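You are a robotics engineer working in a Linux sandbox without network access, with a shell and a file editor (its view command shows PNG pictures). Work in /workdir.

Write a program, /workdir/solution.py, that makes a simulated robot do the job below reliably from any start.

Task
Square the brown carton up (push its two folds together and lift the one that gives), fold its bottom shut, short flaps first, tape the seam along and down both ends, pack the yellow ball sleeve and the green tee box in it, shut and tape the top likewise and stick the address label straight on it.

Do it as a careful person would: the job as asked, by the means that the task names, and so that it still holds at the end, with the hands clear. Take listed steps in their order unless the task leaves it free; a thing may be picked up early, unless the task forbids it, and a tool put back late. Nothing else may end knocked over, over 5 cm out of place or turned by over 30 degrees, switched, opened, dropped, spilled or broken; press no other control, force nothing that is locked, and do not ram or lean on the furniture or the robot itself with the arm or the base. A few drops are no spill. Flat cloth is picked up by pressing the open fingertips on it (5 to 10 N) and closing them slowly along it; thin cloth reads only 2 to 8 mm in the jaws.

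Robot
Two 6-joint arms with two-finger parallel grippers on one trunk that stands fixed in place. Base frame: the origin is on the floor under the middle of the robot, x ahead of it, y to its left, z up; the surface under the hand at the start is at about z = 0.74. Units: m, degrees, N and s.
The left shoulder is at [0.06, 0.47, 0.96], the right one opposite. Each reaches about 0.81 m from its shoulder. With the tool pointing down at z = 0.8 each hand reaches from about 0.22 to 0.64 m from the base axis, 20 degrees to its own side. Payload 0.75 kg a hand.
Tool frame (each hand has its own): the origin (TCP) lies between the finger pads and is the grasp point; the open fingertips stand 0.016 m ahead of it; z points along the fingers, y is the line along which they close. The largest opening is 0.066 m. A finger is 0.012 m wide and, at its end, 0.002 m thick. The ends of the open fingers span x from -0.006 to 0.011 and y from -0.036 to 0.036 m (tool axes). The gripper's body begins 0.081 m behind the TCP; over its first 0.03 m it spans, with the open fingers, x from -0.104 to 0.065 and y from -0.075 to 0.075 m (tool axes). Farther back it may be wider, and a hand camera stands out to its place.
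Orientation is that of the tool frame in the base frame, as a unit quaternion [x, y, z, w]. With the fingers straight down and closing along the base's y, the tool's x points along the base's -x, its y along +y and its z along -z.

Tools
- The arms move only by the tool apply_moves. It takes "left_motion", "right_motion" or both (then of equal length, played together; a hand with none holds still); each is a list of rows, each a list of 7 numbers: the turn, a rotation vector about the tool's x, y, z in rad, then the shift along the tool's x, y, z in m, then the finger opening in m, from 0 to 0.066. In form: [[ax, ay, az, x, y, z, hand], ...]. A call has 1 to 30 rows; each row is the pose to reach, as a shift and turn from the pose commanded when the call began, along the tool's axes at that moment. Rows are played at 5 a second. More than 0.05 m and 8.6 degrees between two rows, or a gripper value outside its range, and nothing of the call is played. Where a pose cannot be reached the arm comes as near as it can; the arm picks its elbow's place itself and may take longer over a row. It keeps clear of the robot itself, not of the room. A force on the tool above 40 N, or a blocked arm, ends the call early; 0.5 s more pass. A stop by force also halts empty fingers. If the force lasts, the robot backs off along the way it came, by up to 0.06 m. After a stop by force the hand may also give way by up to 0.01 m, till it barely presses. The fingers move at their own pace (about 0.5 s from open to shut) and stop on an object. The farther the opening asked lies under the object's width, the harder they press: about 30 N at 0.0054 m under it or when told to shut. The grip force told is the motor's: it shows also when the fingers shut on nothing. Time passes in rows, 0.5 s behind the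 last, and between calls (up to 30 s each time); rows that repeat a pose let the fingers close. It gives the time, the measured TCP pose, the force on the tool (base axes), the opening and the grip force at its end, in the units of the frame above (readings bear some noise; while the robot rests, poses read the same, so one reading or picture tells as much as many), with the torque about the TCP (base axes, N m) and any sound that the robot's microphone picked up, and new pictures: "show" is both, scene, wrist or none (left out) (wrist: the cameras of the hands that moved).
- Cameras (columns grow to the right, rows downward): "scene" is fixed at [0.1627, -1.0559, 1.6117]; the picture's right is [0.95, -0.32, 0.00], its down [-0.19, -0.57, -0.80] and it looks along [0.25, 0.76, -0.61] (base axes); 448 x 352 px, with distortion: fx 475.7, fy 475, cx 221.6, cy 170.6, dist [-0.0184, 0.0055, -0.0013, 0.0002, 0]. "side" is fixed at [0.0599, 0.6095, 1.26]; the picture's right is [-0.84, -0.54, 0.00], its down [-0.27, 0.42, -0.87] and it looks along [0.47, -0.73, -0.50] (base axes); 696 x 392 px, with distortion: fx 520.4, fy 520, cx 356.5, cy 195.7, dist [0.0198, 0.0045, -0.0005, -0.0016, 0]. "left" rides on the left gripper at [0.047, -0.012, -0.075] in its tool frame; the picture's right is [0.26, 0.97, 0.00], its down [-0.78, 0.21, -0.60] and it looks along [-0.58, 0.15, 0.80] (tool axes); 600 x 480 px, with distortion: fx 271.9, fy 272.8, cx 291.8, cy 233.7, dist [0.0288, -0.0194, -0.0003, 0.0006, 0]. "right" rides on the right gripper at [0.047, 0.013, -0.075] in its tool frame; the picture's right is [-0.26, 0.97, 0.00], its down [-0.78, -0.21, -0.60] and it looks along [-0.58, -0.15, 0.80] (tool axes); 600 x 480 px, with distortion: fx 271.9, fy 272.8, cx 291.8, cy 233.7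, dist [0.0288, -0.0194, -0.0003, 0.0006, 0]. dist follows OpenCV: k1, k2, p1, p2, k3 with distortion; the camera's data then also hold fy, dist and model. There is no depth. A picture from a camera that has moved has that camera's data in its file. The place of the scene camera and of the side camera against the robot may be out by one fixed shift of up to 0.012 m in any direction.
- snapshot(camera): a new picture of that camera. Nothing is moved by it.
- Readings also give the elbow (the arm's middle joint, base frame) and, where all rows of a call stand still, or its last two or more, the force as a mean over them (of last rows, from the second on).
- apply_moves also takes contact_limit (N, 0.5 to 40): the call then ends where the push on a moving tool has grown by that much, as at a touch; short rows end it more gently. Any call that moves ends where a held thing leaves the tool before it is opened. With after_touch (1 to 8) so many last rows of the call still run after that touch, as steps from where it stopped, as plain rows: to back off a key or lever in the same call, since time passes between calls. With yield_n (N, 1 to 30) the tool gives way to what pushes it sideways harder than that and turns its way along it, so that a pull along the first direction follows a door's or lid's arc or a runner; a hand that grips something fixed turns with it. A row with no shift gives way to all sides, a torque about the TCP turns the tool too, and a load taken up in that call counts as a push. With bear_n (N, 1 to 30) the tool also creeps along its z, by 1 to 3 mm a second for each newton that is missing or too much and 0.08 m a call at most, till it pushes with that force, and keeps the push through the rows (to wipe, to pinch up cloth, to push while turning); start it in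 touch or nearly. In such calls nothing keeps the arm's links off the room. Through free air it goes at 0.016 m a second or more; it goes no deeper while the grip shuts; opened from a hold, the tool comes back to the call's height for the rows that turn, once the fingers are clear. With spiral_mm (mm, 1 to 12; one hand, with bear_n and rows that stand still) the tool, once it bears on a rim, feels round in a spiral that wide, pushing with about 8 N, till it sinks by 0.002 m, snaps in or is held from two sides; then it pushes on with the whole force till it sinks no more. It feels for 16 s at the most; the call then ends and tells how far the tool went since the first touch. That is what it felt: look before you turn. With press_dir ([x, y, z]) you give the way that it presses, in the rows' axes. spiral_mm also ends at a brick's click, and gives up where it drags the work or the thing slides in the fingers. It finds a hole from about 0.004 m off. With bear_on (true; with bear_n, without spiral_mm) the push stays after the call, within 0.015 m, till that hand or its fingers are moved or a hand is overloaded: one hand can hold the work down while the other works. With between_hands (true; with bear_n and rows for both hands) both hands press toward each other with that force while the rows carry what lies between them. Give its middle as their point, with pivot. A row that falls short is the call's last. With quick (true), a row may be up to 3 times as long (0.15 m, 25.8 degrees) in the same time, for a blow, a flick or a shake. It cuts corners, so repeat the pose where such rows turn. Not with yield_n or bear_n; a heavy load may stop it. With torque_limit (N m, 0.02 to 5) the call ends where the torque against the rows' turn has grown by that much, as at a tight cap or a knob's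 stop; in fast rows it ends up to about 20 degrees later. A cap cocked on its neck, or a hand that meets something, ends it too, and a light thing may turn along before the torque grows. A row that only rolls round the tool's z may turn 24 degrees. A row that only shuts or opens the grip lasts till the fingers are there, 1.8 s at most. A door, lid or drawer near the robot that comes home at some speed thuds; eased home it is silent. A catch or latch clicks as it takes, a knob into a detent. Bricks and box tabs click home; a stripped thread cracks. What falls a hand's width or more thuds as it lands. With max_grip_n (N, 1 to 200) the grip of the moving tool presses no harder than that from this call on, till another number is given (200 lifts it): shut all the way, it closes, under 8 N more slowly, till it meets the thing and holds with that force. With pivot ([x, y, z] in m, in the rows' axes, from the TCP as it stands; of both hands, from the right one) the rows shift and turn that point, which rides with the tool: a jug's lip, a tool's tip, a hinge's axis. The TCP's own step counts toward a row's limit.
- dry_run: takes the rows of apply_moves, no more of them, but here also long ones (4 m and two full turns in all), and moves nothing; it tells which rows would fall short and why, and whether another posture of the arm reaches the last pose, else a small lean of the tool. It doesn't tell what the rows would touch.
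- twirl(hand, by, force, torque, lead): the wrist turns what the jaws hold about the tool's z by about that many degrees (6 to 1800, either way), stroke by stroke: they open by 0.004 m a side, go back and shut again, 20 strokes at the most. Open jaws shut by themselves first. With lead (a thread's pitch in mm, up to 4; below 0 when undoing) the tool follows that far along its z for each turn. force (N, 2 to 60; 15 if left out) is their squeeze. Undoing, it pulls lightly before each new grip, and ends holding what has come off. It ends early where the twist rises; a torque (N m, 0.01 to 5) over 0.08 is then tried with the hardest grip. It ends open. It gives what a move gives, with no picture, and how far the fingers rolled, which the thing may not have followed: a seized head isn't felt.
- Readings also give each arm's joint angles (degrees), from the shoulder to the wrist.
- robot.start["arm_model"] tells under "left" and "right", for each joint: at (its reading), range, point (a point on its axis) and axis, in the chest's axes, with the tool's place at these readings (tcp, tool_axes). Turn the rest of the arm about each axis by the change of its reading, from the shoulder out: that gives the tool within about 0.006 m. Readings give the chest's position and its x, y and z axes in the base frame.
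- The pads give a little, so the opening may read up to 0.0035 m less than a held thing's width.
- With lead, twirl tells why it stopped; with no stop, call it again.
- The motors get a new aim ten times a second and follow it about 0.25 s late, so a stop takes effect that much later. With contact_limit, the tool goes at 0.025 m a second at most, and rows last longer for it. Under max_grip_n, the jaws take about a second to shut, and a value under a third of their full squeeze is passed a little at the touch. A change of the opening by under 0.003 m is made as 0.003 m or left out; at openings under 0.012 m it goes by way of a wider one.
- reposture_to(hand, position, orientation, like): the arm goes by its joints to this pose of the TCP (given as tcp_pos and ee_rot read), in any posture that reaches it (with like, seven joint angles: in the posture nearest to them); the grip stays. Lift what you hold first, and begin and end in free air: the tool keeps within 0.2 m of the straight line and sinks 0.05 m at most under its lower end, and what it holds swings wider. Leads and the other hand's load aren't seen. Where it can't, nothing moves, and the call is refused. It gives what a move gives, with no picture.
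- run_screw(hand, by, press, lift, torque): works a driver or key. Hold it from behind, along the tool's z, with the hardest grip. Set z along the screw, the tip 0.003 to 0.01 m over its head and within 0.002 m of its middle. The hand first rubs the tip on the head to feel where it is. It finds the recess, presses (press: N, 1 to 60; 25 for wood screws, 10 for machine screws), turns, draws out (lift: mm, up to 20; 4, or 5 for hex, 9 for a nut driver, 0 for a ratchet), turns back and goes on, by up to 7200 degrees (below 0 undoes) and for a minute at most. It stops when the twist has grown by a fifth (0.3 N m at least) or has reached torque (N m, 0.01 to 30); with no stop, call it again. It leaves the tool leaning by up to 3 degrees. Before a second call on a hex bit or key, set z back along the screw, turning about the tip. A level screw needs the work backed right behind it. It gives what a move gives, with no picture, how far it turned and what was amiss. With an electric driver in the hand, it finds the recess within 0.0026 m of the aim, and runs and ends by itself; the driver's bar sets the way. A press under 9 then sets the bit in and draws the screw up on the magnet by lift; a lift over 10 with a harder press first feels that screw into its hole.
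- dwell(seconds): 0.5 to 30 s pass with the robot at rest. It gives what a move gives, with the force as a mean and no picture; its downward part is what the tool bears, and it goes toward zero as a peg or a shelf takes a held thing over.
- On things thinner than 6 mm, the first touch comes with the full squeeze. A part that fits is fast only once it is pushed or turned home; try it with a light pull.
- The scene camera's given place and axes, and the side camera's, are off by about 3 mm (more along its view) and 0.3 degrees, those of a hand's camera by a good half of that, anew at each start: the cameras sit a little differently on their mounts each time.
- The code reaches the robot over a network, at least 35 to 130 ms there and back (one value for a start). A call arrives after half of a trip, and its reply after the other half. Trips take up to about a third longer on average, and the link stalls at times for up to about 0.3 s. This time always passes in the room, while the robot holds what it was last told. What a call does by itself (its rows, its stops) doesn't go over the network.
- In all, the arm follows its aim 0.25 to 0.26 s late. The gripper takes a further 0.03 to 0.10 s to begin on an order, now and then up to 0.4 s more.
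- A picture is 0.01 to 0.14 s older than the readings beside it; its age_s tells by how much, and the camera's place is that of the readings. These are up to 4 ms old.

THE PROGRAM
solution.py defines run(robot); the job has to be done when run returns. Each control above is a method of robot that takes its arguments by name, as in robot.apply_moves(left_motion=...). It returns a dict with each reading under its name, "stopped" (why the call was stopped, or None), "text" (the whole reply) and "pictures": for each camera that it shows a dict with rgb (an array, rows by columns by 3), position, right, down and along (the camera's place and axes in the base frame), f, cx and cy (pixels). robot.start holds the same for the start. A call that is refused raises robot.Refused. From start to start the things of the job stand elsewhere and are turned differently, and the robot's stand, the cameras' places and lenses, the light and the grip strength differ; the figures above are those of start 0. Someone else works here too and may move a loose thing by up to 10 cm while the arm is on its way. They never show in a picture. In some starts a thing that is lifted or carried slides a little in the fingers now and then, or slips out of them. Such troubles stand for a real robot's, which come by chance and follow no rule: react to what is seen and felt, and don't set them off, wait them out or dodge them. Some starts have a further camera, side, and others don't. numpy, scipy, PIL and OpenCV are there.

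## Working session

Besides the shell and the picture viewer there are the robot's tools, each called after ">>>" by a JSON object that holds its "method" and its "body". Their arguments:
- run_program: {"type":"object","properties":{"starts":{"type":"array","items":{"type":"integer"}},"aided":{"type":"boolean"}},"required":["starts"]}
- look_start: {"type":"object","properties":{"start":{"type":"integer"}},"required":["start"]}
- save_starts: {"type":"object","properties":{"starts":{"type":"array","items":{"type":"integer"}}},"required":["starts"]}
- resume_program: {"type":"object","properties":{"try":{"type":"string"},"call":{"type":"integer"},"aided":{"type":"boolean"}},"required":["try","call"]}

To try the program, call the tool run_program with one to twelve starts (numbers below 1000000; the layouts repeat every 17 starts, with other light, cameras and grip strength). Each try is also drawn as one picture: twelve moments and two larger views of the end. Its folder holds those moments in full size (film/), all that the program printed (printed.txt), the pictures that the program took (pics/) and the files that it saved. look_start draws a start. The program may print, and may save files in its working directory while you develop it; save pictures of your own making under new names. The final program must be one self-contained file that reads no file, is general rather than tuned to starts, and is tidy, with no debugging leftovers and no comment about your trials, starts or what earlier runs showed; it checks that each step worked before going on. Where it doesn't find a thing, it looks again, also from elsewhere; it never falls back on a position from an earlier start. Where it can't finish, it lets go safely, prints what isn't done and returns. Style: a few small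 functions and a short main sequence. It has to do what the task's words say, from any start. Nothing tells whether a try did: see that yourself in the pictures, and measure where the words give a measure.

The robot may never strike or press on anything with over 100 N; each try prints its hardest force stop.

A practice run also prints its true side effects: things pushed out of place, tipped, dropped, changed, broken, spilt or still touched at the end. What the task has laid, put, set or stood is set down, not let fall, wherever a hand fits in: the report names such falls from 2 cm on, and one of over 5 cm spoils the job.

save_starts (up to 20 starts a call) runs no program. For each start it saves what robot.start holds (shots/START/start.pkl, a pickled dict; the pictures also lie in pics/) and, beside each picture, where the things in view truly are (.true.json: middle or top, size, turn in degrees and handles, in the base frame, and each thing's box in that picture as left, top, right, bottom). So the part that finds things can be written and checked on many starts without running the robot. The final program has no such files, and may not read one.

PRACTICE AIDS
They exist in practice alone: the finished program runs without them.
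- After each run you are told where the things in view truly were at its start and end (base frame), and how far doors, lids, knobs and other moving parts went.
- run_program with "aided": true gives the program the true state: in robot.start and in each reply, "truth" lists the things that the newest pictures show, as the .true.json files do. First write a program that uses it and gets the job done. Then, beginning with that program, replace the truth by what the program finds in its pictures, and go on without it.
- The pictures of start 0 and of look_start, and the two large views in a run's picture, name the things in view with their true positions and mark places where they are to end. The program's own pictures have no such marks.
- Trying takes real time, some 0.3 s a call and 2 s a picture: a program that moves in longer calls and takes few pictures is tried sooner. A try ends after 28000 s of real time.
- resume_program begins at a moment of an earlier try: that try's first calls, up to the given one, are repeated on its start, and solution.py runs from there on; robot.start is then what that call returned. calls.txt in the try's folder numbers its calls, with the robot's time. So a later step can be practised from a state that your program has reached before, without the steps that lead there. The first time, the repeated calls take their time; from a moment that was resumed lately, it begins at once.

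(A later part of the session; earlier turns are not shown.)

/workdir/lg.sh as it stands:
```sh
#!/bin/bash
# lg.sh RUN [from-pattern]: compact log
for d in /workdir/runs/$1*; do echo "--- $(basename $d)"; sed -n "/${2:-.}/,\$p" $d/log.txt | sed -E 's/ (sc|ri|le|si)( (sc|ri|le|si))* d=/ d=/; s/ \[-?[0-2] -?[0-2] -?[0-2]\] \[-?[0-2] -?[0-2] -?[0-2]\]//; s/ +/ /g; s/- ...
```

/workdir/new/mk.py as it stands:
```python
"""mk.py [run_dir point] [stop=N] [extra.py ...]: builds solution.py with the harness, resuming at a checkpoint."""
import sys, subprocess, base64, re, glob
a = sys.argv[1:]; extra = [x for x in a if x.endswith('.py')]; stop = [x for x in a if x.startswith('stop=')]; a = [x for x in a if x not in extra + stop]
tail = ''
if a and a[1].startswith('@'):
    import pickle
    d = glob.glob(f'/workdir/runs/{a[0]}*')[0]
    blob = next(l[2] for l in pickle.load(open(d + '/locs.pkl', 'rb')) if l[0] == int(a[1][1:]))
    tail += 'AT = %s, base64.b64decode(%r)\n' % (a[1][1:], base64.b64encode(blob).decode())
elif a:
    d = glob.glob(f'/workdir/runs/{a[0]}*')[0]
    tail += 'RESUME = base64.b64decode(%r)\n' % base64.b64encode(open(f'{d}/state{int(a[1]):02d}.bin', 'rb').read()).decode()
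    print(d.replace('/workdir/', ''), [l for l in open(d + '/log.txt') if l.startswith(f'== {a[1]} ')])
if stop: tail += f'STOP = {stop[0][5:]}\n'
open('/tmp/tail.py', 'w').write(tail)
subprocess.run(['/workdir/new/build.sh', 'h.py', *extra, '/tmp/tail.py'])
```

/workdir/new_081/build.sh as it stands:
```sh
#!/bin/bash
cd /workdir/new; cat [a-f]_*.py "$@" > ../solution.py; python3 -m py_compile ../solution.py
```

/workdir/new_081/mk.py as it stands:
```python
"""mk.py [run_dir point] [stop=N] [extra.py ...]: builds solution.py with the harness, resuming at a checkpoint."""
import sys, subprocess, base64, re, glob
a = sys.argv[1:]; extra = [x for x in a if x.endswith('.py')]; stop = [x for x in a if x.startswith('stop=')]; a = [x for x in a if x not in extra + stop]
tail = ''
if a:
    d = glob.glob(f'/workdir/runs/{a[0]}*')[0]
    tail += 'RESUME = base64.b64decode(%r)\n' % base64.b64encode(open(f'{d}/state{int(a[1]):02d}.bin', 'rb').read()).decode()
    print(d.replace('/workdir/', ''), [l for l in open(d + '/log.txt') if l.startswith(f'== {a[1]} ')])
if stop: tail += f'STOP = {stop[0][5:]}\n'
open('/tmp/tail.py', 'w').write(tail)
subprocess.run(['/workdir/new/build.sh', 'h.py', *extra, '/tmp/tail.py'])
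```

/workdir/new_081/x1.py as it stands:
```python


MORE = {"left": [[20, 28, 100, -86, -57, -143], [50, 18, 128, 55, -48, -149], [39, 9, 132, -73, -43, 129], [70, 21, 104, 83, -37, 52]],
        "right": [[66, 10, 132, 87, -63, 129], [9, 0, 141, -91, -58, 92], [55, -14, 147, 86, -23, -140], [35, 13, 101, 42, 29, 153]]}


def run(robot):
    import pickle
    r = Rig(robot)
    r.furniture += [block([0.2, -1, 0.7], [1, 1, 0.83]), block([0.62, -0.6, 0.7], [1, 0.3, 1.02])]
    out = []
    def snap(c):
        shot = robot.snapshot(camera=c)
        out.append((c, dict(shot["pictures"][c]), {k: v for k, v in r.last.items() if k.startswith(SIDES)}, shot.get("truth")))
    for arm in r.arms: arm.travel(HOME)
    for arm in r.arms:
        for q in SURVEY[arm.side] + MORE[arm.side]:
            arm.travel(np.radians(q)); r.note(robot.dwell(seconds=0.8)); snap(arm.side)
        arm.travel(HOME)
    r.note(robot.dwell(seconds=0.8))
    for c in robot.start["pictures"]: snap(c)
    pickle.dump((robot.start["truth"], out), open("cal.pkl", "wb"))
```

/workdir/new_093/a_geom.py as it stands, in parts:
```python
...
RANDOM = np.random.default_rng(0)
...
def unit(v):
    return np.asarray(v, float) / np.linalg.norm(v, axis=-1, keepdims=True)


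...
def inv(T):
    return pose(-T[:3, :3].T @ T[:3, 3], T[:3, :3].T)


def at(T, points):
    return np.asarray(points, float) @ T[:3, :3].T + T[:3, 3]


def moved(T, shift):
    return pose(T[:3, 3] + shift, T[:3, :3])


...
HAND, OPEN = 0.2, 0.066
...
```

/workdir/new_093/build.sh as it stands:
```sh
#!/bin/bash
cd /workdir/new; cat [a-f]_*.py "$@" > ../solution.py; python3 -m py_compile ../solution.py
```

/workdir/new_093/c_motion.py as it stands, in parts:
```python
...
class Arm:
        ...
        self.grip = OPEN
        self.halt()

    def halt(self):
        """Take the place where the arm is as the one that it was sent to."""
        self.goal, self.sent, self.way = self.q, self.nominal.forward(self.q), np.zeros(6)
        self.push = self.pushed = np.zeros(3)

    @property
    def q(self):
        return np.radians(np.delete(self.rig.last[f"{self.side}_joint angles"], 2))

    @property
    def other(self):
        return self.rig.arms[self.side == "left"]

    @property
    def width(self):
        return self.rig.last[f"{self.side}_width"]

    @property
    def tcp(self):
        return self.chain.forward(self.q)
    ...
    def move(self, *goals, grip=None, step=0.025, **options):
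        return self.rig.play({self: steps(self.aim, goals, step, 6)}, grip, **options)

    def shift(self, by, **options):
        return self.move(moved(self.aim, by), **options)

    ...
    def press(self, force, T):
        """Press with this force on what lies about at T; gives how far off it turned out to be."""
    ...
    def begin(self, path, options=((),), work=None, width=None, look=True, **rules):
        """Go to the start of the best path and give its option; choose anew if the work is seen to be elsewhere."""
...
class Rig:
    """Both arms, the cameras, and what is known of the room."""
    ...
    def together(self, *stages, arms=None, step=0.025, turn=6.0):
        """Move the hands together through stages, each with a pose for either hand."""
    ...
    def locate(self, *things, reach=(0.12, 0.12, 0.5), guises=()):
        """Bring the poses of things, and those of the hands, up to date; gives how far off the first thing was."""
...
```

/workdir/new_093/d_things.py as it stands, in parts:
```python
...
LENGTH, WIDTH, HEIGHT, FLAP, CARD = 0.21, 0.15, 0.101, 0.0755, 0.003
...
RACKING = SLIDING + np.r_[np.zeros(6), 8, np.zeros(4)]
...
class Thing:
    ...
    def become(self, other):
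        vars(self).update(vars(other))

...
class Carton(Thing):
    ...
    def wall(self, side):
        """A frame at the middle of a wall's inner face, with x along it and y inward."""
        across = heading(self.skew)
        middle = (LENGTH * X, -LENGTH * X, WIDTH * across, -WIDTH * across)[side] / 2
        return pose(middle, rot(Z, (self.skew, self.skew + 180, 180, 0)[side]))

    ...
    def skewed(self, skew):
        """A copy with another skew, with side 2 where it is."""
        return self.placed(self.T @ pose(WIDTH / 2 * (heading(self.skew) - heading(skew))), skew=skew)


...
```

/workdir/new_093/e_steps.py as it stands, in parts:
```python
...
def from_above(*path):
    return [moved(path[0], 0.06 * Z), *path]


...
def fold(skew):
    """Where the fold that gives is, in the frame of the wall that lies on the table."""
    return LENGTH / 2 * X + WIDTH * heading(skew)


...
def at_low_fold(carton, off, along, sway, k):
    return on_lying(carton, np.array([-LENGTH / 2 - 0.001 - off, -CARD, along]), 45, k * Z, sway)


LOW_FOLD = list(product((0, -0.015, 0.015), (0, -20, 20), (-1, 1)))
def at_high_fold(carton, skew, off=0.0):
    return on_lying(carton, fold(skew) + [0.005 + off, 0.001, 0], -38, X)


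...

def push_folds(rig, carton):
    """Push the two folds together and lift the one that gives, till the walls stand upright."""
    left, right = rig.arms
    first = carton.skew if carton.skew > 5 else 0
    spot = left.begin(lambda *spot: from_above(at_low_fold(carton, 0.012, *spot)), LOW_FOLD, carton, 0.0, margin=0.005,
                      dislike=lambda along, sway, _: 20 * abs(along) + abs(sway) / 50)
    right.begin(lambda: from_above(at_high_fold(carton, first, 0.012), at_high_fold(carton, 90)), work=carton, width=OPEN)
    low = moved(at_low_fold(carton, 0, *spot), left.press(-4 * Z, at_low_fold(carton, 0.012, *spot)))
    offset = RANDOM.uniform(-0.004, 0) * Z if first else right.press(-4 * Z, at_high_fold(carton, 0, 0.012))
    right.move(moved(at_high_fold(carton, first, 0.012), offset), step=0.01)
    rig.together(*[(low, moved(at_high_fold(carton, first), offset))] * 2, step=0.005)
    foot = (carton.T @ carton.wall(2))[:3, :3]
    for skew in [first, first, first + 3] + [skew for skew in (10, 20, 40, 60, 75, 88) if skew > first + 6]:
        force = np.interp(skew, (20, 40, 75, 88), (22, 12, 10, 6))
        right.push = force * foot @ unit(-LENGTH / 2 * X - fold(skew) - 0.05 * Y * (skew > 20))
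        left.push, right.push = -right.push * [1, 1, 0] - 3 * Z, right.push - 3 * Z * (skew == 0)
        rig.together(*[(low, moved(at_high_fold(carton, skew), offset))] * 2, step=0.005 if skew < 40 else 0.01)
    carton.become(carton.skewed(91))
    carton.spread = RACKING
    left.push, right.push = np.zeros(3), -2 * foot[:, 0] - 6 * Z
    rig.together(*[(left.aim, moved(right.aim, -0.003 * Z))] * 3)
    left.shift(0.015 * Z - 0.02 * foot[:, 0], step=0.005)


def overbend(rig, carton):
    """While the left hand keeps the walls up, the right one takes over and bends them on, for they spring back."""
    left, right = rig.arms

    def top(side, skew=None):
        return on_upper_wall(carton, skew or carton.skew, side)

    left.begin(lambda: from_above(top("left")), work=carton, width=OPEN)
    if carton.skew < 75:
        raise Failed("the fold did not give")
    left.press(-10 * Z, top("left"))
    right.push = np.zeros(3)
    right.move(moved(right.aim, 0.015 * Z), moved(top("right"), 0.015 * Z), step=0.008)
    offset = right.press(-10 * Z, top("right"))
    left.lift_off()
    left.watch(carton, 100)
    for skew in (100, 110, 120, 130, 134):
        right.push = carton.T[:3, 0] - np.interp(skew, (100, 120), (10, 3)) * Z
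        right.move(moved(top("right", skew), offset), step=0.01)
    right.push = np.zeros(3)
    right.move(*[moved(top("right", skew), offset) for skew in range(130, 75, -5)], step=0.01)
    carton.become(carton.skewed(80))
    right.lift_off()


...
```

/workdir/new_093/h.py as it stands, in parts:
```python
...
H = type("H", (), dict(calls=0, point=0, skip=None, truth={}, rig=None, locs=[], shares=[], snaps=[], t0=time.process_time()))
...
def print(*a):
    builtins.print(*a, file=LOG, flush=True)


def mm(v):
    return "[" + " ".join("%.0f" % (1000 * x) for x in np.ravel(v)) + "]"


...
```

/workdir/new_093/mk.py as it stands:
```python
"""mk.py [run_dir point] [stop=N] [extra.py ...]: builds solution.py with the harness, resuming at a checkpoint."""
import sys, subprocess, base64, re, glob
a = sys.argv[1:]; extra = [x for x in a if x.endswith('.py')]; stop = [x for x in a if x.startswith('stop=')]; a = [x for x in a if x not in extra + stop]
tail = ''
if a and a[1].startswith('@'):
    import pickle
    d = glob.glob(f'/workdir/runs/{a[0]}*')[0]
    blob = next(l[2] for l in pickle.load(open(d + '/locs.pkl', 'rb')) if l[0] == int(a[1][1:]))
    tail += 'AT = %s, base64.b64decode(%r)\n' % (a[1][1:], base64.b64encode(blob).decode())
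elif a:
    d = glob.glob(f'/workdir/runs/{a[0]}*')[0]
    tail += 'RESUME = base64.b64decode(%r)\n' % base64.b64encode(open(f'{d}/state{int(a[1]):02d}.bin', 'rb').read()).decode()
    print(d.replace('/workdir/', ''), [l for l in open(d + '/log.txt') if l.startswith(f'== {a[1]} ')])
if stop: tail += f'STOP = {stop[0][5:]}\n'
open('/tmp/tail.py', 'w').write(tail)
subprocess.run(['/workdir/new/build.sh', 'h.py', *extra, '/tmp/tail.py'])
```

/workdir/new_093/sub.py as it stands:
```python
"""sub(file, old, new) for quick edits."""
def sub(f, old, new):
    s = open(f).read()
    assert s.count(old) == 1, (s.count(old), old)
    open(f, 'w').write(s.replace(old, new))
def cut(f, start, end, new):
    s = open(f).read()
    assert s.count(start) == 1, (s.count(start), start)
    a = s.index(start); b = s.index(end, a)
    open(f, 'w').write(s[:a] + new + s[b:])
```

```bash
cd /workdir; ./lg.sh 093_start43 '== . square' | head -70; ./lg.sh 093_start48 '== . square' | head -50
```

```text
--- 093_start43
== 4 square #151 t=225 cpu=75
 #158 see slide/drag 0.98 d=1 [488 -215] 136 sk 2 err [3 0 0] 0 w2
 l slide/drag cost 1.01 [0.14, 0.03, 30.0, -45.0] [60 52 56 -8 43 25]
 #166 see slide/drag 0.97 d=2 [487 -214] 136 sk 2 err [2 1 0] 0 w2
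 r slide/drag cost 0.11 [0.14, 0.03, 0.0, 0.0] [15 43 69 0 68 18]
 #168 press l slide/drag [0 0 -1] [-5. 9. 12.]
 #169 press r slide/drag [0 0 0] [-5. -2. 12.]
 #177 see slide/drag 0.93 d=22 [426 -161] 120 sk 2 err [2 2 0] 0 w2
 #183 see slide/drag 0.95 d=1 [426 -161] 120 sk 2 err [2 2 0] 0 w2
 l slide/drag cost 0.34 [0.14, 0.03, 15.0, -45.0] [63 46 65 -2 56 24]
 #190 see slide/drag 0.95 d=1 [426 -161] 120 sk 2 err [1 2 0] 0 w2
 r slide/drag cost 0.04 [0.14, 0.08, 0.0, 45.0] [ 22 21 108 0 51 -20]
 #193 press l slide/drag [0 0 -3] [-6. 9. 14.]
 #194 press r slide/drag [0 0 -1] [-2. -2. 13.]
 #202 see slide/drag 0.97 d=5 [401 -99] 110 sk 2 err [1 2 0] 0 w2
 #209 see square/push_folds 0.99 d=0 [402 -99] 110 sk 2 err [1 2 0] 0 w2
 l square/push_folds cost 0.16 [0, 0, 1] [ 46 23 125 -53 -19 131]
 #218 see square/push_folds 0.98 d=1 [402 -100] 110 sk 2 err [2 0 0] 0 w2
 r square/push_folds cost 0.15 [] [ 8 36 93 41 67 -122]
 #220 press l square/push_folds [0 0 0] [-7. 10. 13.]
 #221 press r square/push_folds [0 0 1] [-6. -2. 7.]
 #223 STOP push_folds/together stopped in row 3 (left hand): the force on the tool passed its limit at 46 N (the readings are from after the 
Beginning a step anew, as a move ended early (stopped in row 3 (left hand): the force on the tool passed its limit at 46 N (the readings are from after the stop); the commanded pose is now t
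 #235 see 0.94 d=0 [402 -100] 110 sk 2 err [2 0 0] 0 w2
 #245 see square/push_folds 0.95 d=0 [402 -100] 110 sk 2 err [2 1 0] 0 w2
 l square/push_folds cost 0.17 [0, 0, 1] [ 46 24 125 127 20 -50]
 #252 see square/push_folds 0.98 d=1 [402 -100] 110 sk 2 err [2 0 0] 0 w2
 r square/push_folds cost 0.15 [] [ 7 37 93 40 67 -122]
 #254 press l square/push_folds [0 0 0] [-6. 9. 12.]
 #255 press r square/push_folds [0 0 1] [-8. -2. 9.]
 #257 STOP push_folds/together stopped in row 4 (left hand): the force on the tool passed its limit at 43 N (the readings are from after the 
Beginning a step anew, as a move ended early (stopped in row 4 (left hand): the force on the tool passed its limit at 43 N (the readings are from after the stop); the commanded pose is now t
 #269 see 0.94 d=0 [402 -100] 110 sk 2 err [2 1 0] 0 w2
 #279 see square/push_folds 0.95 d=0 [402 -100] 110 sk 2 err [2 1 0] 0 w2
 l square/push_folds cost 0.17 [0, 0, 1] [ 46 24 125 127 20 -49]
 #286 see square/push_folds 0.98 d=1 [402 -100] 110 sk 2 err [2 0 0] 0 w2
 r square/push_folds cost 0.15 [] [ 7 37 93 40 67 -122]
 #288 press l square/push_folds [0 0 -1] [-2. 5. 8.]
 #290 press r square/push_folds [0 0 2] [0. -2. 2.]
 #292 STOP push_folds/together stopped in row 4 (left hand): the force on the tool passed its limit at 45 N (the readings are from after the 
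Beginning a step anew, as a move ended early (stopped in row 4 (left hand): the force on the tool passed its limit at 45 N (the readings are from after the stop); the commanded pose is now t
 #304 see 0.94 d=1 [402 -101] 110 sk 2 err [2 -1 0] 0 w2
 #314 see square/push_folds 0.95 d=1 [402 -100] 110 sk 2 err [2 0 0] 0 w2
 l square/push_folds cost 0.17 [0, 0, 1] [ 46 24 125 127 20 -49]
 #321 see square/push_folds 0.98 d=1 [402 -101] 110 sk 2 err [2 0 0] 0 w2
 r square/push_folds cost 0.15 [] [ 7 37 93 40 67 -122]
 #323 press l square/push_folds [0 0 0] [-8. 10. 14.]
 #324 press r square/push_folds [0 0 1] [-10. -3. 12.]
 #326 STOP push_folds/together stopped in row 4 (left hand): the force on the tool passed its limit at 47 N (the readings are from after the 
Beginning a step anew, as a move ended early (stopped in row 4 (left hand): the force on the tool passed its limit at 47 N (the readings are from after the stop); the commanded pose is now t
 #338 see 0.94 d=1 [402 -100] 110 sk 2 err [2 0 0] 0 w2
 #348 see square/push_folds 0.95 d=0 [402 -100] 110 sk 2 err [2 1 0] 0 w2
 l square/push_folds cost 0.17 [0, 0, 1] [ 46 24 125 127 20 -49]
 #355 see square/push_folds 0.98 d=1 [402 -100] 110 sk 2 err [2 0 0] 0 w2
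 r square/push_folds cost 0.15 [] [ 7 37 93 40 67 -122]
 #357 press l square/push_folds [0 0 0] [-5. 6. 9.]
 #358 press r square/push_folds [0 0 1] [-8. -2. 9.]
 #360 STOP push_folds/together stopped in row 4 (left hand): the force on the tool passed its limit at 45 N (the readings are from after the 
Beginning a step anew, as a move ended early (stopped in row 4 (left hand): the force on the tool passed its limit at 45 N (the readings are from after the stop); the commanded pose is now t
 #372 see 0.94 d=0 [402 -100] 110 sk 2 err [2 0 0] 0 w2
 #382 see square/push_folds 0.95 d=0 [402 -100] 110 sk 2 err [2 1 0] 0 w2
 l square/push_folds cost 0.17 [0, 0, 1] [ 46 24 125 127 20 -49]
 #389 see square/push_folds 0.98 d=1 [402 -101] 110 sk 2 err [2 0 0] 0 w2
 r square/push_folds cost 0.15 [] [ 7 36 93 40 67 -122]
 #391 press l square/push_folds [0 0 0] [-4. 4. 8.]
 #393 press r square/push_folds [0 0 1] [ 0. -1. -1.]
 #395 STOP push_folds/together stopped in row 4 (left hand): the force on the tool passed its limit at 45 N (the readings are from after the 
Beginning a step anew, as a move ended early (stopped in row 4 (left hand): the force on the tool passed its limit at 45 N (the readings are from after the stop); the commanded pose is now t
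 #407 see 0.94 d=1 [402 -100] 110 sk 2 err [2 0 0] 0 w2
--- 093_start48
== 4 square #149 t=238 cpu=76
 #156 see slide/drag 0.95 d=1 [479 -207] 70 sk 2 err [2 -4 0] 0 w2
 l slide/drag cost 0.96 [0.14, 0.08, 30.0, -45.0] [ 56 49 63 -13 39 17]
 #164 see slide/drag 0.95 d=1 [479 -207] 70 sk 2 err [2 -4 0] 0 w2
 r slide/drag cost 0.05 [0.14, 0.03, 0.0, 0.0] [ 17 24 103 2 53 17]
 #166 press l slide/drag [0 0 1] [-6. 6. 12.]
 #167 press r slide/drag [0 0 0] [-6. -3. 13.]
 #175 see slide/drag 0.93 d=11 [428 -126] 78 sk 2 err [2 -3 0] 0 w2
 #184 see slide/drag 0.96 d=2 [428 -125] 78 sk 2 err [2 -2 0] 0 w2
 r slide/drag cost 0.16 [0, 0, 0, -45] [43 38 77 2 64 88]
 #186 press r slide/drag [0 0 1] [-2. -2. 14.]
 #193 see slide/drag 0.95 d=12 [402 -92] 81 sk 2 err [3 -1 0] 0 w2
 #199 see square/push_folds 0.99 d=2 [402 -93] 81 sk 2 err [2 -2 0] 0 w2
 l square/push_folds cost 0.10 [0, 0, 1] [ 31 39 94 57 50 -21]
 #206 see square/push_folds 0.96 d=2 [401 -94] 81 sk 2 err [2 -3 0] 0 w2
 r square/push_folds cost 0.22 [] [ 11 16 133 -110 -38 51]
 #208 press l square/push_folds [0 0 0] [-8. 6. 11.]
 #209 press r square/push_folds [0 0 1] [-9. -6. 18.]
 #211 STOP push_folds/together stopped in row 4 (right hand): the force on the tool passed its limit at 42 N (the readings are from after the
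Beginning a step anew, as a move ended early (stopped in row 4 (right hand): the force on the tool passed its limit at 42 N (the readings are from after the stop); the commanded pose is now 
 #223 see 0.95 d=1 [401 -94] 81 sk 2 err [2 -3 0] 0 w2
 #232 see square/push_folds 0.96 d=1 [402 -94] 81 sk 2 err [3 -3 0] 0 w2
 l square/push_folds cost 0.09 [0, 0, 1] [ 31 39 94 57 50 -21]
 #241 see square/push_folds 0.97 d=1 [401 -95] 81 sk 2 err [3 -4 0] 0 w2
 r square/push_folds cost 0.18 [] [ 10 15 134 70 38 -130]
 #243 press l square/push_folds [0 0 0] [-7. 6. 11.]
 #244 press r square/push_folds [0 0 0] [-10. -5. 16.]
 #247 STOP push_folds/together stopped in row 2 (right hand): the force on the tool passed its limit at 42 N (the readings are from after the
Beginning a step anew, as a move ended early (stopped in row 2 (right hand): the force on the tool passed its limit at 42 N (the readings are from after the stop); the commanded pose is now 
 #259 see 0.96 d=11 [407 -101] 80 sk 2 err [2 -3 0] 0 w2
 #268 see square/push_folds 0.96 d=1 [407 -102] 80 sk 2 err [2 -3 0] 0 w2
 l square/push_folds cost 0.09 [0, 0, 1] [ 31 41 90 55 51 -19]
 #276 see square/push_folds 0.97 d=1 [408 -102] 80 sk 2 err [2 -3 0] 0 w2
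 r square/push_folds cost 0.18 [] [ 8 16 133 69 39 -130]
 #278 press l square/push_folds [0 0 -1] [-8. 6. 9.]
 #279 press r square/push_folds [0 0 1] [-10. -7. 18.]
 #281 STOP push_folds/together stopped in row 4 (right hand): the force on the tool passed its limit at 44 N (the readings are from after the
Beginning a step anew, as a move ended early (stopped in row 4 (right hand): the force on the tool passed its limit at 44 N (the readings are from after the stop); the commanded pose is now 
 #293 see 0.95 d=1 [407 -102] 80 sk 2 err [2 -3 0] 0 w2
 #302 see square/push_folds 0.96 d=1 [408 -102] 80 sk 2 err [3 -3 0] 0 w2
 l square/push_folds cost 0.09 [0, 0, 1] [ 31 41 90 55 51 -19]
 #309 see square/push_folds 0.95 d=1 [407 -102] 80 sk 2 err [2 -3 0] 0 w2
 r square/push_folds cost 0.18 [] [ 8 16 133 69 39 -129]
 #311 press l square/push_folds [0 0 -1] [-6. 6. 8.]
 #312 press r square/push_folds [0 0 1] [-10. -4. 16.]
 #314 STOP push_folds/together stopped in row 4 (right hand): the force on the tool passed its limit at 42 N (the readings are from after the
Beginning a step anew, as a move ended early (stopped in row 4 (right hand): the force on the tool passed its limit at 42 N (the readings are from after the stop); the commanded pose is now 
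 #326 see 0.95 d=1 [407 -102] 80 sk 2 err [2 -3 0] 0 w2
 #335 see square/push_folds 0.96 d=1 [408 -102] 80 sk 2 err [2 -3 0] 0 w2
```

```bash
cd /workdir; ./sm.sh 093_start36; ./sm.sh 093_start45; ./sm.sh 093_start46; cat new/x1.py new/x2.py new/x3.py
```

```text
--- 093_start36
== 4 square carton #152 t=238 cpu=77
 #221 STOP push_folds/together stopped in row 2 (right hand): the force on the tool passed its limit at 40 N (the readings are from after the
Beginning a step anew, as a move ended early (stopped in row 2 (right hand): the force on the tool passed its limit at 40 N (the readings are from after the stop); the co
== 9 shut_long carton #417 t=554 cpu=96
 #444 press l shut_long/press_flaps [0 0 14] [-0. 0. 5.]
== 15 flip carton #660 t=838 cpu=124
 #718 shows flip/taped 0.04
== 18 pack ball sleeve #734 t=925 cpu=130
 l fill/pack cost 3.19 [-50] [51 29 63 1 54 1]
== 23 shut_long carton #888 t=1117 cpu=140
 #915 press l shut_long/press_flaps [0 0 11] [-2. 1. 4.]
== 25 tape_strip tape gun #920 t=1154 cpu=142
 #975 shows tape_strip/taped 0.91
== 28 tape_strip tape gun #1066 t=1322 cpu=165
 #1121 shows tape_strip/taped 0.91
== 31 peel label feeder #1129 t=1403 cpu=170
 #1138 see label_carton/peel label feeder 0.98 d=1 [1 1 0] [0 0 0] [516 264] 1 err [-6 0 0] 0 tilt 0
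== 33 lay carton #1145 t=1424 cpu=171
 #1156 see label_carton/lay carton 0.93 d=8 [0 -1 2] [0 0 1] [409 -56] 89 sk 89 err [-6 1 2] 0 w90 t 91 90 90 90
 #1161 see label_carton/lay label 0.78 0.06 0.09 0.16 0.15 0.36 0.78 0.65 0.28 0.22 0.15 0.0 0.79 0.86 d=15 [0 0 0] [0 2 2] [362 -67] -92 err [-11 -13 14] -2 tilt 31 err 
 #1191 see label_carton label 0.98 d=14 [0 0 0] [1 0 2] [377 -44] -88 err [-5 -1 2] 0 tilt 0 err [-7 1 2] 0 w90 t 91 90 90 90
DONE #1191 t=1477 cpu=174
end w90 t 91 90 90 90
--- 093_start45
== 7 shut_right carton #266 t=382 cpu=82
 #315 STOP shut_right/pinch_short stopped in row 2 (right hand): the held thing left the tool; the commanded pose is now the measured one
== 9 shut_long carton #372 t=524 cpu=89
 #397 press l shut_long/press_flaps [0 0 9] [0. 0. 6.]
== 15 flip carton #612 t=808 cpu=124
 #674 shows flip/taped 0.20
== 18 pack ball sleeve #690 t=900 cpu=129
 l fill/pack cost 2.03 [-50] [54 24 72 -1 53 7]
== 23 shut_long carton #842 t=1096 cpu=139
 #867 press l shut_long/press_flaps [0 0 9] [ 1. -2. 6.]
== 31 peel label feeder #1083 t=1386 cpu=180
 #1094 see label_carton/peel label feeder 0.94 d=2 [1 0 0] [0 1 0] [525 149] -10 err [-4 -3 0] 0 tilt 0
== 33 lay carton #1101 t=1409 cpu=181
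 #1110 see label_carton/lay carton 0.85 d=3 [0 1 0] [1 0 0] [384 -40] 88 sk 89 err [-5 -3 2] 0 w90 t 95 90 90 90
 #1117 see label_carton/lay label 0.64 0.26 0.28 0.3 0.4 0.63 0.64 0.59 0.49 0.28 0.12 0.07 0.84 d=12 [0 -1 2] [-1 1 1] [344 -42] -94 err [-5 -7 4] -2 tilt 32 err [-5 -1 
 #1147 see label_carton label 1.0 d=2 [0 0 0] [0 0 1] [346 -35] -90 err [-4 -3 2] 0 tilt 0 err [-5 -2 2] 0 w90 t 95 90 90 90
DONE #1147 t=1459 cpu=185
end w90 t 95 90 90 90
--- 093_start46
== 2 park ball sleeve #109 t=187 cpu=70
 #113 see park/pick ball sleeve 0.36 0.99 d=85 [0 0 0] [0 0 0] [411 111] 65 err [1 0 0] 0 tilt 0
== 7 shut_right carton #266 t=385 cpu=87
 #313 STOP shut_right/pinch_short stopped in row 3 (right hand): the held thing left the tool; the commanded pose is now the measured one
 #314 STOP shut_right/pinch_short stopped in row 2 (right hand): the held thing left the tool; the commanded pose is now the measured one
== 9 shut_long carton #365 t=520 cpu=93
 #390 press l shut_long/press_flaps [0 0 11] [ 0. -1. 6.]
== 15 flip carton #604 t=793 cpu=121
 #661 shows flip/taped 0.13
== 18 pack ball sleeve #677 t=876 cpu=126
 l fill/pack cost 2.66 [-50] [52 30 61 -2 58 -1]
== 21 shut_right carton #741 t=948 cpu=129
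 #774 STOP shut_right/pinch_short stopped in row 3 (right hand): the held thing left the tool; the commanded pose is now the measured one
 #775 STOP shut_right/pinch_short stopped in row 2 (right hand): the held thing left the tool; the commanded pose is now the measured one
== 31 peel label feeder #1091 t=1388 cpu=170
 #1103 see label_carton/peel label feeder 0.87 d=1 [1 0 0] [0 0 0] [601 78] -1 err [0 -2 0] -1 tilt 0
== 33 lay carton #1129 t=1436 cpu=173
 #1136 see label_carton/lay carton 0.91 d=1 [-1 1 0] [0 0 1] [414 -40] 90 sk 90 err [0 -2 2] 0 w90 t 92 90 90 90
 #1143 see label_carton/lay label 0.72 0.13 0.19 0.27 0.56 0.72 0.72 0.68 0.76 0.64 0.26 0.15 0.89 d=8 [0 1 1] [-2 1 0] [375 -38] -96 err [-2 2 11] -7 tilt 32 err [-1 -1 
 #1173 see label_carton label 0.99 d=12 [0 -1 0] [-1 1 0] [375 -46] -84 err [2 -2 2] -1 tilt 0 err [0 -1 2] 0 w90 t 92 90 90 90
DONE #1173 t=1483 cpu=177
end w90 t 92 90 90 90

def job(rig):
    attempt(square, rig, rig.carton)
    attempt(stand_up, rig, rig.carton)
    seek(rig, rig.carton, [rig.left])

def job(rig):
    rig.locate(rig.carton, guises=rig.carton.guises(), reach=(0.12, 0.12, 0.8))
    for a in rig.arms: a.watch(rig.carton)
    attempt(square, rig, rig.carton)
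    attempt(stand_up, rig, rig.carton)
    seek(rig, rig.carton, [rig.left])

def tape_strip(rig, gun):
    arm = rig.right; g0 = Arm.grasp
    for force in (200, 200, 200, 200, 15, 15, 12, 9):
        Arm.grasp = lambda a, T, f, lo, hi: g0(a, T, force, lo, hi)
        try:
            take_gun(rig, gun)
            for k in range(2):
                rig.locate(gun); rig.note(rig.robot.dwell(seconds=8))
            print("   held", force, arm.width, rig.last["right_wrist_force"])
            put_down(arm, arm.origin)
        except Failed as why:
            print("   lost", force, why); withdraw(arm); seek(rig, gun, [arm])
    raise KeyboardInterrupt
```

```bash
cd /workdir/new; cat > x1.py <<'EOF'

def trace(rig, tag):
    c = rig.carton; F = inv(c.T @ c.wall(2))
    print("  #%d %-10s" % (H.calls, tag), *["%s at %s aim %s F %s" % (a.side[0], mm(at(F @ a.tcp, 0.016 * Z)), mm(at(F @ a.aim, 0.016 * Z)), (F[:3, :3] @ rig.last[a.side + "_wrist_force"]).round()) for a in rig.arms])

def job(rig):
    carton = rig.carton
    left, right = rig.arms
    rig.locate(carton)
    spot = (0, 0, 1)
    right.move(from_above(at_high_fold(carton, 0, 0.012))[0])
    lo = left.press(-4 * Z, at_low_fold(carton, 0.012, *spot))
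    offset = right.press(-4 * Z, at_high_fold(carton, 0, 0.012))
    trace(rig, "pressed")
    try:
        for off in (0.009, 0.006, 0.003, 0.0):
            rig.together(*[(moved(at_low_fold(carton, off, *spot), lo), moved(at_high_fold(carton, 0, off), offset))] * 2)
            trace(rig, "off %.0f" % (1000 * off))
    except Failed as why:
        trace(rig, "stopped")
    for a in rig.arms: a.push = np.zeros(3)
    rig.together(*[(moved(at_low_fold(carton, 0.012, *spot), lo + 0.01 * Z), moved(at_high_fold(carton, 0, 0.012), offset + 0.01 * Z))] * 2)
    trace(rig, "up")
    rig.together(*[(moved(at_low_fold(carton, 0.012, *spot), lo + 0.0015 * Z), moved(at_high_fold(carton, 0, 0.012), offset + 0.0015 * Z))] * 2, step=0.004)
    trace(rig, "hover")
    for off in (0.009, 0.006, 0.003, 0.0):
        rig.together(*[(moved(at_low_fold(carton, off, *spot), lo + 0.0015 * Z), moved(at_high_fold(carton, 0, off), offset + 0.0015 * Z))] * 2)
        trace(rig, "off %.0f" % (1000 * off))
    rig.locate(carton)
EOF
python3 mk.py 093_start43 @218 x1.py; grep -n "^CARD\|^LENGTH\|CARD =" *.py
```

```text
d_things.py:12:LENGTH, WIDTH, HEIGHT, FLAP, CARD = 0.21, 0.15, 0.101, 0.0755, 0.003
```

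>>> {"method": "resume_program", "body": {"try": "runs/093_start43", "call": 218, "aided": true}}

```text
start 43: the program ran to its end; ended at 313 s after 24 calls; force stops 0; side effects: mail carton is still touched; picture: runs/094_start43/film.png
truly, at the start (base frame, m): brown carton middle [0.431, -0.163, 0.742], turned -44.0 degrees; yellow ball sleeve middle [0.385, 0.072, 0.763], turned 43.0 degrees; brown carton inside top [0.4, -0.196, 0.818], turned -44.0 degrees; green tee box middle [0.45, 0.198, 0.755], turned -152.0 degrees; address label middle [0.536, 0.065, 0.815], turned -113.0 degrees; brown carton left bottom flap middle [0.35, -0.204, 0.748], turned to 0.0 degrees (shut 90.0, open 0.0); brown carton front bottom flap middle [0.369, -0.228, 0.742], turned to 0.0 degrees (shut 90.0, open 0.0); brown carton left wall middle [0.409, -0.143, 0.748], turned to 2.0 degrees (shut 90.0, open 0.0); brown carton back bottom flap middle [0.478, -0.331, 0.751], turned to 0.0 degrees (shut 90.0, open 0.0); brown carton left top flap middle [0.467, -0.081, 0.748], turned to 0.0 degrees (shut 90.0, open 0.0); label feeder middle [0.568, 0.051, 0.777], turned -113.0 degrees; brown carton back wall middle [0.539, -0.267, 0.751], turned to 178.0 degrees (shut 90.0, open 0.0); brown carton front top flap middle [0.492, -0.099, 0.742], turned to 0.0 degrees (shut 90.0, open 0.0); brown carton right bottom flap middle [0.503, -0.349, 0.744], turned to -0.0 degrees (shut 90.0, open 0.0); brown carton right wall middle [0.561, -0.288, 0.744], turned to 2.0 degrees (shut 90.0, open 0.0); brown carton back top flap middle [0.6, -0.202, 0.751], turned to 0.0 degrees (shut 90.0, open 0.0)
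truly, at the end (base frame, m): brown carton middle [0.375, -0.03, 0.742], turned -70.0 degrees; yellow ball sleeve middle [0.517, 0.308, 0.763], turned 180.0 degrees; brown carton inside top [0.333, -0.045, 0.819], turned -70.0 degrees; green tee box middle [0.485, 0.399, 0.755], turned -180.0 degrees; address label middle [0.536, 0.065, 0.815], turned -113.0 degrees; brown carton left wall middle [0.365, -0.002, 0.748], turned to 2.0 degrees (shut 90.0, open 0.0); brown carton right wall middle [0.436, -0.199, 0.744], turned to 2.0 degrees (shut 90.0, open 0.0); brown carton left top flap middle [0.445, 0.027, 0.748], turned to 0.0 degrees (shut 90.0, open 0.0); brown carton back wall middle [0.426, -0.171, 0.751], turned to 178.0 degrees (shut 90.0, open 0.0); brown carton left bottom flap middle [0.285, -0.03, 0.748], turned to 0.0 degrees (shut 90.0, open 0.0); brown carton right bottom flap middle [0.356, -0.228, 0.744], turned to -0.1 degrees (shut 90.0, open 0.0); brown carton right top flap middle [0.516, -0.171, 0.744], turned to -0.0 degrees (shut 90.0, open 0.0); brown carton front bottom flap middle [0.291, -0.06, 0.742], turned to 0.0 degrees (shut 90.0, open 0.0); brown carton back bottom flap middle [0.342, -0.201, 0.751], turned to 0.5 degrees (shut 90.0, open 0.0); brown carton back top flap middle [0.509, -0.141, 0.751], turned to 0.0 degrees (shut 90.0, open 0.0); red tape gun middle [0.469, -0.508, 0.769], turned 18.0 degrees
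truly, parts that move: brown carton left bottom flap turns from 90 (shut) to 0 (open) degrees: 0 at the start, 0 to 0 on the way, 0 at the end; brown carton front bottom flap turns from 90 (shut) to 0 (open) degrees: 0 at the start, 0 to 0 on the way, 0 at the end; brown carton left wall turns from 90 (shut) to 0 (open) degrees: 2 at the start, 2 to 2 on the way, 2 at the end; brown carton back bottom flap turns from 90 (shut) to 0 (open) degrees: 0 at the start, 0 to 0.5 on the way, 0.5 at the end; brown carton left top flap turns from 90 (shut) to 0 (open) degrees: 0 at the start, 0 to 0 on the way, 0 at the end; brown carton back wall turns from 90 (shut) to 0 (open) degrees: 178 at the start, 178 to 178 on the way, 178 at the end; brown carton front top flap turns from 90 (shut) to 0 (open) degrees: 0 at the start, 0 to 0 on the way, 0 at the end; brown carton right bottom flap turns from 90 (shut) to 0 (open) degrees: -0 at the start, -0.1 to -0 on the way, -0.1 at the end
```

```bash
cd /workdir; cat runs/094_start43/log.txt | cut -c1-220
```

```text
  #224 see job carton 0.98 sc ri le si d=1 [0 -1 1] [-1 1 -0] [402 -100] 110 sk 2  err [2 1 -0] -0 w2
  #226 press l job [0 0 0] [-6.  8. 12.]
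  #227 press r job [0 0 1] [-6. -3.  8.]
  #227 pressed    l at [-120 -3 -0] aim [-118 -3 -0] F [-9. 10.  2.] r at [272 2 0] aim [272 1 0] F [1. 8. 7.]
  #228 off 9      l at [-119 -3 -0] aim [-115 -3 0] F [-17.  19.   5.] r at [272 2 -0] aim [269 2 0] F [1. 2. 1.]
  #229 off 6      l at [-116 -3 -1] aim [-112 -3 0] F [-13.  13.   4.] r at [273 2 -0] aim [266 2 0] F [ 4.  1. -4.]
  #230 off 3      l at [-113 -3 -2] aim [-109 -3 0] F [-12.  12.   3.] r at [272 2 -1] aim [263 2 -0] F [ 4.  2. -2.]
  #231 off 0      l at [-109 -2 -2] aim [-106 -3 0] F [-9.  9.  2.] r at [263 2 -1] aim [260 2 0] F [ 3.  0. -4.]
  #232 up         l at [-118 8 2] aim [-118 7 0] F [ 3. -3. -2.] r at [271 11 1] aim [272 12 0] F [-0. -3.  0.]
  #233 hover      l at [-118 -0 -2] aim [-118 -1 0] F [-2.  3.  1.] r at [272 4 0] aim [272 4 0] F [-0.  2.  4.]
  #234 off 9      l at [-115 0 -2] aim [-115 -1 -0] F [-3.  2.  1.] r at [269 4 -1] aim [269 4 0] F [-0.  0. -1.]
  #235 off 6      l at [-112 -0 -1] aim [-112 -1 0] F [-2.  2.  1.] r at [266 3 0] aim [266 4 0] F [ 1. -1. -3.]
  #236 off 3      l at [-108 0 -0] aim [-109 -1 0] F [-3.  2.  1.] r at [263 3 1] aim [263 4 -0] F [ 1. -1. -2.]
  #237 off 0      l at [-106 -1 -0] aim [-106 -1 -0] F [-3.  2.  1.] r at [261 3 0] aim [260 4 0] F [ 1. -2. -5.]
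  #242 see job carton 0.98 sc ri le si d=2 [-0 -0 -0] [-0 -0 1] [401 -99] 110 sk 2  err [1 1 -0] -0 w2
```

```bash
cd /workdir; ./lg.sh 093_start36 '== . square' | sed -n 1,40p
```

```text
--- 093_start36
== 4 square #152 t=238 cpu=77
 #160 see slide/drag 0.95 d=0 [437 -173] 75 sk 2 err [-5 0 0] 0 w2
 r slide/drag cost 0.15 [0, 0, 0, 135] [ 39 34 86 0 58 -97]
 #162 press r slide/drag [0 0 0] [-5. -2. 14.]
 #169 see slide/drag 0.96 d=20 [413 -153] 73 sk 2 err [-6 0 0] 0 w2
 #177 see slide/drag 0.96 d=2 [412 -155] 73 sk 2 err [-6 -2 0] 0 w2
 l slide/drag cost 0.73 [0.14, 0.03, 30.0, -90.0] [ 45 44 73 32 43 -64]
 #188 see slide/drag 0.96 d=1 [413 -154] 73 sk 2 err [-6 -1 0] 0 w2
 r slide/drag cost 0.08 [0.14, 0.03, 0.0, 0.0] [ 27 19 112 0 47 27]
 #190 press l slide/drag [0 0 0] [-6. 6. 12.]
 #191 press r slide/drag [0 0 1] [-5. -3. 16.]
 #199 see slide/drag 0.97 d=9 [405 -148] 81 sk 2 err [-5 -1 0] 0 w2
 #205 see square/push_folds 0.99 d=1 [405 -147] 81 sk 2 err [-6 0 0] 0 w2
 l square/push_folds cost 0.08 [0, 0, 1] [ 34 43 85 62 46 -17]
 #215 see square/push_folds 0.98 d=1 [405 -148] 81 sk 2 err [-5 -1 0] 0 w2
 r square/push_folds cost 0.18 [] [ -1 15 134 62 41 -134]
 #217 press l square/push_folds [0 0 0] [-6. 5. 7.]
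 #218 press r square/push_folds [0 0 1] [-6. -1. 11.]
 #221 STOP push_folds/together stopped in row 2 (right hand): the force on the tool passed its limit at 40 N (the readings are from after the
Beginning a step anew, as a move ended early (stopped in row 2 (right hand): the force on the tool passed its limit at 40 N (the readings are from after the stop); the commanded pose is now 
 #232 see 0.97 d=23 [398 -156] 77 sk 2 err [-6 -1 0] 0 w2
 #241 see square/push_folds 0.97 d=2 [398 -154] 77 sk 2 err [-6 0 0] 0 w2
 l square/push_folds cost 0.15 [0, 0, 1] [ 34 45 80 59 50 -15]
 #248 see square/push_folds 0.99 d=1 [398 -154] 77 sk 2 err [-6 0 0] 0 w2
 r square/push_folds cost 0.18 [] [ -1 12 139 66 39 -136]
 #250 press l square/push_folds [0 0 0] [-7. 5. 7.]
 #251 press r square/push_folds [0 0 1] [-8. -5. 15.]
 #272 see square/overbend 0.95 d=15 [414 -90] 78 sk 94 err [-5 0 0] 0 w94
 l square/overbend cost 0.09 [] [ 43 41 52 34 69 -67]
 #275 press l square/overbend [0 0 3] [-2. 4. 7.]
 #278 press r square/overbend [0 0 2] [ 2. -1. 10.]
 #292 see square 0.96 d=6 [408 -111] 78 sk 79 err [-6 0 0] 0 w79
== 5 stand_up #293 t=395 cpu=89
 #303 see stand_up/carry 0.96 d=1 [408 -111] 78 sk 79 err [-6 0 0] 0 w79
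 r stand_up/carry cost 0.92 [22, -20, 1] [ 92 18 126 -83 67 59]
 #306 grasp r stand_up/carry w=10.8 f=22
== 6 shut its bottom #310 t=419 cpu=90
== 7 shut_right #311 t=420 cpu=90
 #319 see shut_right/crease_short 0.9 d=7 [410 -66] 90 sk 79 err [-5 -1 0] 0 w79
```

```bash
cd /workdir/new; cat > ed.py <<'EOF'
from sub import *
cut('e_steps.py', 'def push_folds', 'def overbend', '''def push_folds(rig, carton):
    """Push the two folds together and lift the one that gives, till the walls stand upright."""
    left, right = rig.arms
    first = carton.skew if carton.skew > 5 else 0

    def tips(skew, off=0.0, up=0.0):
        return moved(at_low_fold(carton, off, *spot), low + up * Z), moved(at_high_fold(carton, skew, off), high + up * Z)

    def push(force, skew):
        right.push = force * foot @ unit(-LENGTH / 2 * X - fold(skew) - 0.05 * Y * (skew > 20))
        left.push, right.push = -right.push * [1, 1, 0] - 3 * Z, right.push - 3 * Z * (skew == 0)
        rig.together(tips(skew), tips(skew), step=0.005 if skew < 40 else 0.01)

    spot = left.begin(lambda *spot: from_above(at_low_fold(carton, 0.012, *spot)), LOW_FOLD, carton, 0.0, margin=0.005,
                      dislike=lambda along, sway, _: 20 * abs(along) + abs(sway) / 50)
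    right.begin(lambda: from_above(at_high_fold(carton, first, 0.012), at_high_fold(carton, 90)), work=carton, width=OPEN)
    foot, low = (carton.T @ carton.wall(2))[:3, :3], left.press(-4 * Z, at_low_fold(carton, 0.012, *spot))
    high = RANDOM.uniform(-0.004, 0) * Z if first else right.press(-4 * Z, at_high_fold(carton, 0, 0.012))
    left.push = right.push = np.zeros(3)
    rig.together(tips(first, 0.012, 0.002), step=0.01)  # leaning fingertips would jam if they slid on the table
    rig.together(tips(first, 0, 0.002), step=0.005)
    for force in (0, 12):
        push(force, first)
    most = np.clip(12 + min(left.spare, right.spare), 14, 22)
    for skew in [first, first, first + 3] + [skew for skew in (10, 20, 40, 60, 75, 88) if skew > first + 6]:
        push(np.interp(skew, (20, 40, 75, 88), (most, 12, 10, 6)), skew)
    carton.become(carton.skewed(91))
    carton.spread = RACKING
    left.push, right.push = np.zeros(3), -2 * foot[:, 0] - 6 * Z
    rig.together(*[(left.aim, moved(right.aim, -0.003 * Z))] * 3)
    left.shift(0.015 * Z - 0.02 * foot[:, 0], step=0.005)


''')
sub('c_motion.py', '''    @property
    def tcp(self):''', '''    @property
    def spare(self):
        """How much harder the hand can push without coming near the force that stops the robot."""
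        return 31 - np.linalg.norm(self.rig.last[f"{self.side}_wrist_force"])

    @property
    def tcp(self):''')
EOF
python3 ed.py
cat > x1.py <<'EOF'

def trace(rig, tag):
    c = rig.carton; F = inv(c.T @ c.wall(2))
    print("  #%d %-3s" % (H.calls, tag), *["%s %s %s P%s F%s %.0f" % (a.side[0], mm(at(F @ a.tcp, 0.016 * Z)[:2]), mm(at(F @ a.aim, 0.016 * Z)[:2]), (F[:2, :3] @ a.push).round().astype(int), (F[:3, :3] @ rig.last[a.side + "_wrist_force"]).round().astype(int), 31 - a.spare) for a in rig.arms])

def job(rig):
    t0 = Rig.together
    def t(rig, *a, **k):
        try: t0(rig, *a, **k)
        finally: trace(rig, "")
    Rig.together = t
    push_folds(rig, rig.carton)
    rig.locate(rig.carton)
EOF
python3 mk.py 093_start48 @206 x1.py
```

```text
(no output)
```

>>> {"method": "resume_program", "body": {"try": "runs/093_start48", "call": 206, "aided": true}}

```text
start 48: the program ran to its end; ended at 334 s after 37 calls; force stops 0; side effects: mail carton right is still touched; picture: runs/095_start48/film.png
truly, at the start (base frame, m): brown carton middle [0.502, -0.132, 0.742], turned -110.0 degrees; yellow ball sleeve middle [0.363, 0.241, 0.763], turned 85.0 degrees; brown carton inside top [0.46, -0.117, 0.818], turned -110.0 degrees; green tee box middle [0.47, 0.051, 0.755], turned -20.0 degrees; address label middle [0.628, 0.082, 0.815], turned -66.0 degrees; brown carton back bottom flap middle [0.368, -0.244, 0.751], turned to 0.0 degrees (shut 90.0, open 0.0); brown carton right bottom flap middle [0.362, -0.273, 0.744], turned to -0.0 degrees (shut 90.0, open 0.0); brown carton back wall middle [0.452, -0.274, 0.751], turned to 178.0 degrees (shut 90.0, open 0.0); brown carton front bottom flap middle [0.419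, -0.102, 0.742], turned to 0.0 degrees (shut 90.0, open 0.0); brown carton right wall middle [0.441, -0.302, 0.744], turned to 2.0 degrees (shut 90.0, open 0.0); brown carton left bottom flap middle [0.432, -0.075, 0.748], turned to 0.0 degrees (shut 90.0, open 0.0); brown carton left wall middle [0.512, -0.104, 0.748], turned to 2.0 degrees (shut 90.0, open 0.0); brown carton back top flap middle [0.535, -0.303, 0.751], turned to 0.0 degrees (shut 90.0, open 0.0); brown carton right top flap middle [0.521, -0.331, 0.744], turned to -0.0 degrees (shut 90.0, open 0.0); brown carton front top flap middle [0.586, -0.162, 0.742], turned to 0.0 degrees (shut 90.0, open 0.0); brown carton left top flap middle [0.592, -0.133, 0.748], turned to 0.0 degrees (shut 90.0, open 0.0)
truly, at the end (base frame, m): brown carton middle [0.411, -0.024, 0.742], turned -99.0 degrees; yellow ball sleeve middle [0.488, 0.402, 0.763], turned -180.0 degrees; green tee box middle [0.546, 0.313, 0.755], turned 0.0 degrees; address label middle [0.628, 0.082, 0.815], turned -66.0 degrees; brown carton left wall middle [0.427, 0.084, 0.819], turned to 91.4 degrees (shut 90.0, open 0.0); brown carton right wall middle [0.395, -0.127, 0.819], turned to 91.4 degrees (shut 90.0, open 0.0); brown carton left top flap middle [0.511, 0.071, 0.819], turned to 0.0 degrees (shut 90.0, open 0.0); brown carton left bottom flap middle [0.343, 0.096, 0.819], turned to 0.3 degrees (shut 90.0, open 0.0); brown carton back wall middle [0.411, -0.02, 0.895], turned to 88.6 degrees (shut 90.0, open 0.0); brown carton right bottom flap middle [0.311, -0.115, 0.819], turned to -0.0 degrees (shut 90.0, open 0.0); brown carton right top flap middle [0.479, -0.14, 0.819], turned to -0.0 degrees (shut 90.0, open 0.0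); brown carton back bottom flap middle [0.323, -0.006, 0.895], turned to 0.0 degrees (shut 90.0, open 0.0); brown carton back top flap middle [0.499, -0.033, 0.895], turned to 0.0 degrees (shut 90.0, open 0.0); brown carton front bottom flap middle [0.323, -0.01, 0.742], turned to 0.0 degrees (shut 90.0, open 0.0); label feeder middle [0.66, 0.096, 0.777], turned -66.0 degrees; red tape gun middle [0.548, -0.485, 0.769], turned 23.0 degrees
truly, parts that move: brown carton back bottom flap turns from 90 (shut) to 0 (open) degrees: 0 at the start, 0 to 0 on the way, 0 at the end; brown carton right bottom flap turns from 90 (shut) to 0 (open) degrees: -0 at the start, -0 to -0 on the way, -0 at the end; brown carton back wall turns from 90 (shut) to 0 (open) degrees: 178 at the start, 88.1 to 178 on the way, 88.6 at the end; brown carton front bottom flap turns from 90 (shut) to 0 (open) degrees: 0 at the start, 0 to 0 on the way, 0 at the end; brown carton right wall turns from 90 (shut) to 0 (open) degrees: 2 at the start, 2 to 91.9 on the way, 91.4 at the end; brown carton left bottom flap turns from 90 (shut) to 0 (open) degrees: 0 at the start, 0 to 0.4 on the way, 0.3 at the end; brown carton left wall turns from 90 (shut) to 0 (open) degrees: 2 at the start, 2 to 91.9 on the way, 91.4 at the end; brown carton back top flap turns from 90 (shut) to 0 (open) degrees: 0 at the start, 0 to 0 on the way, 0 at the end
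```

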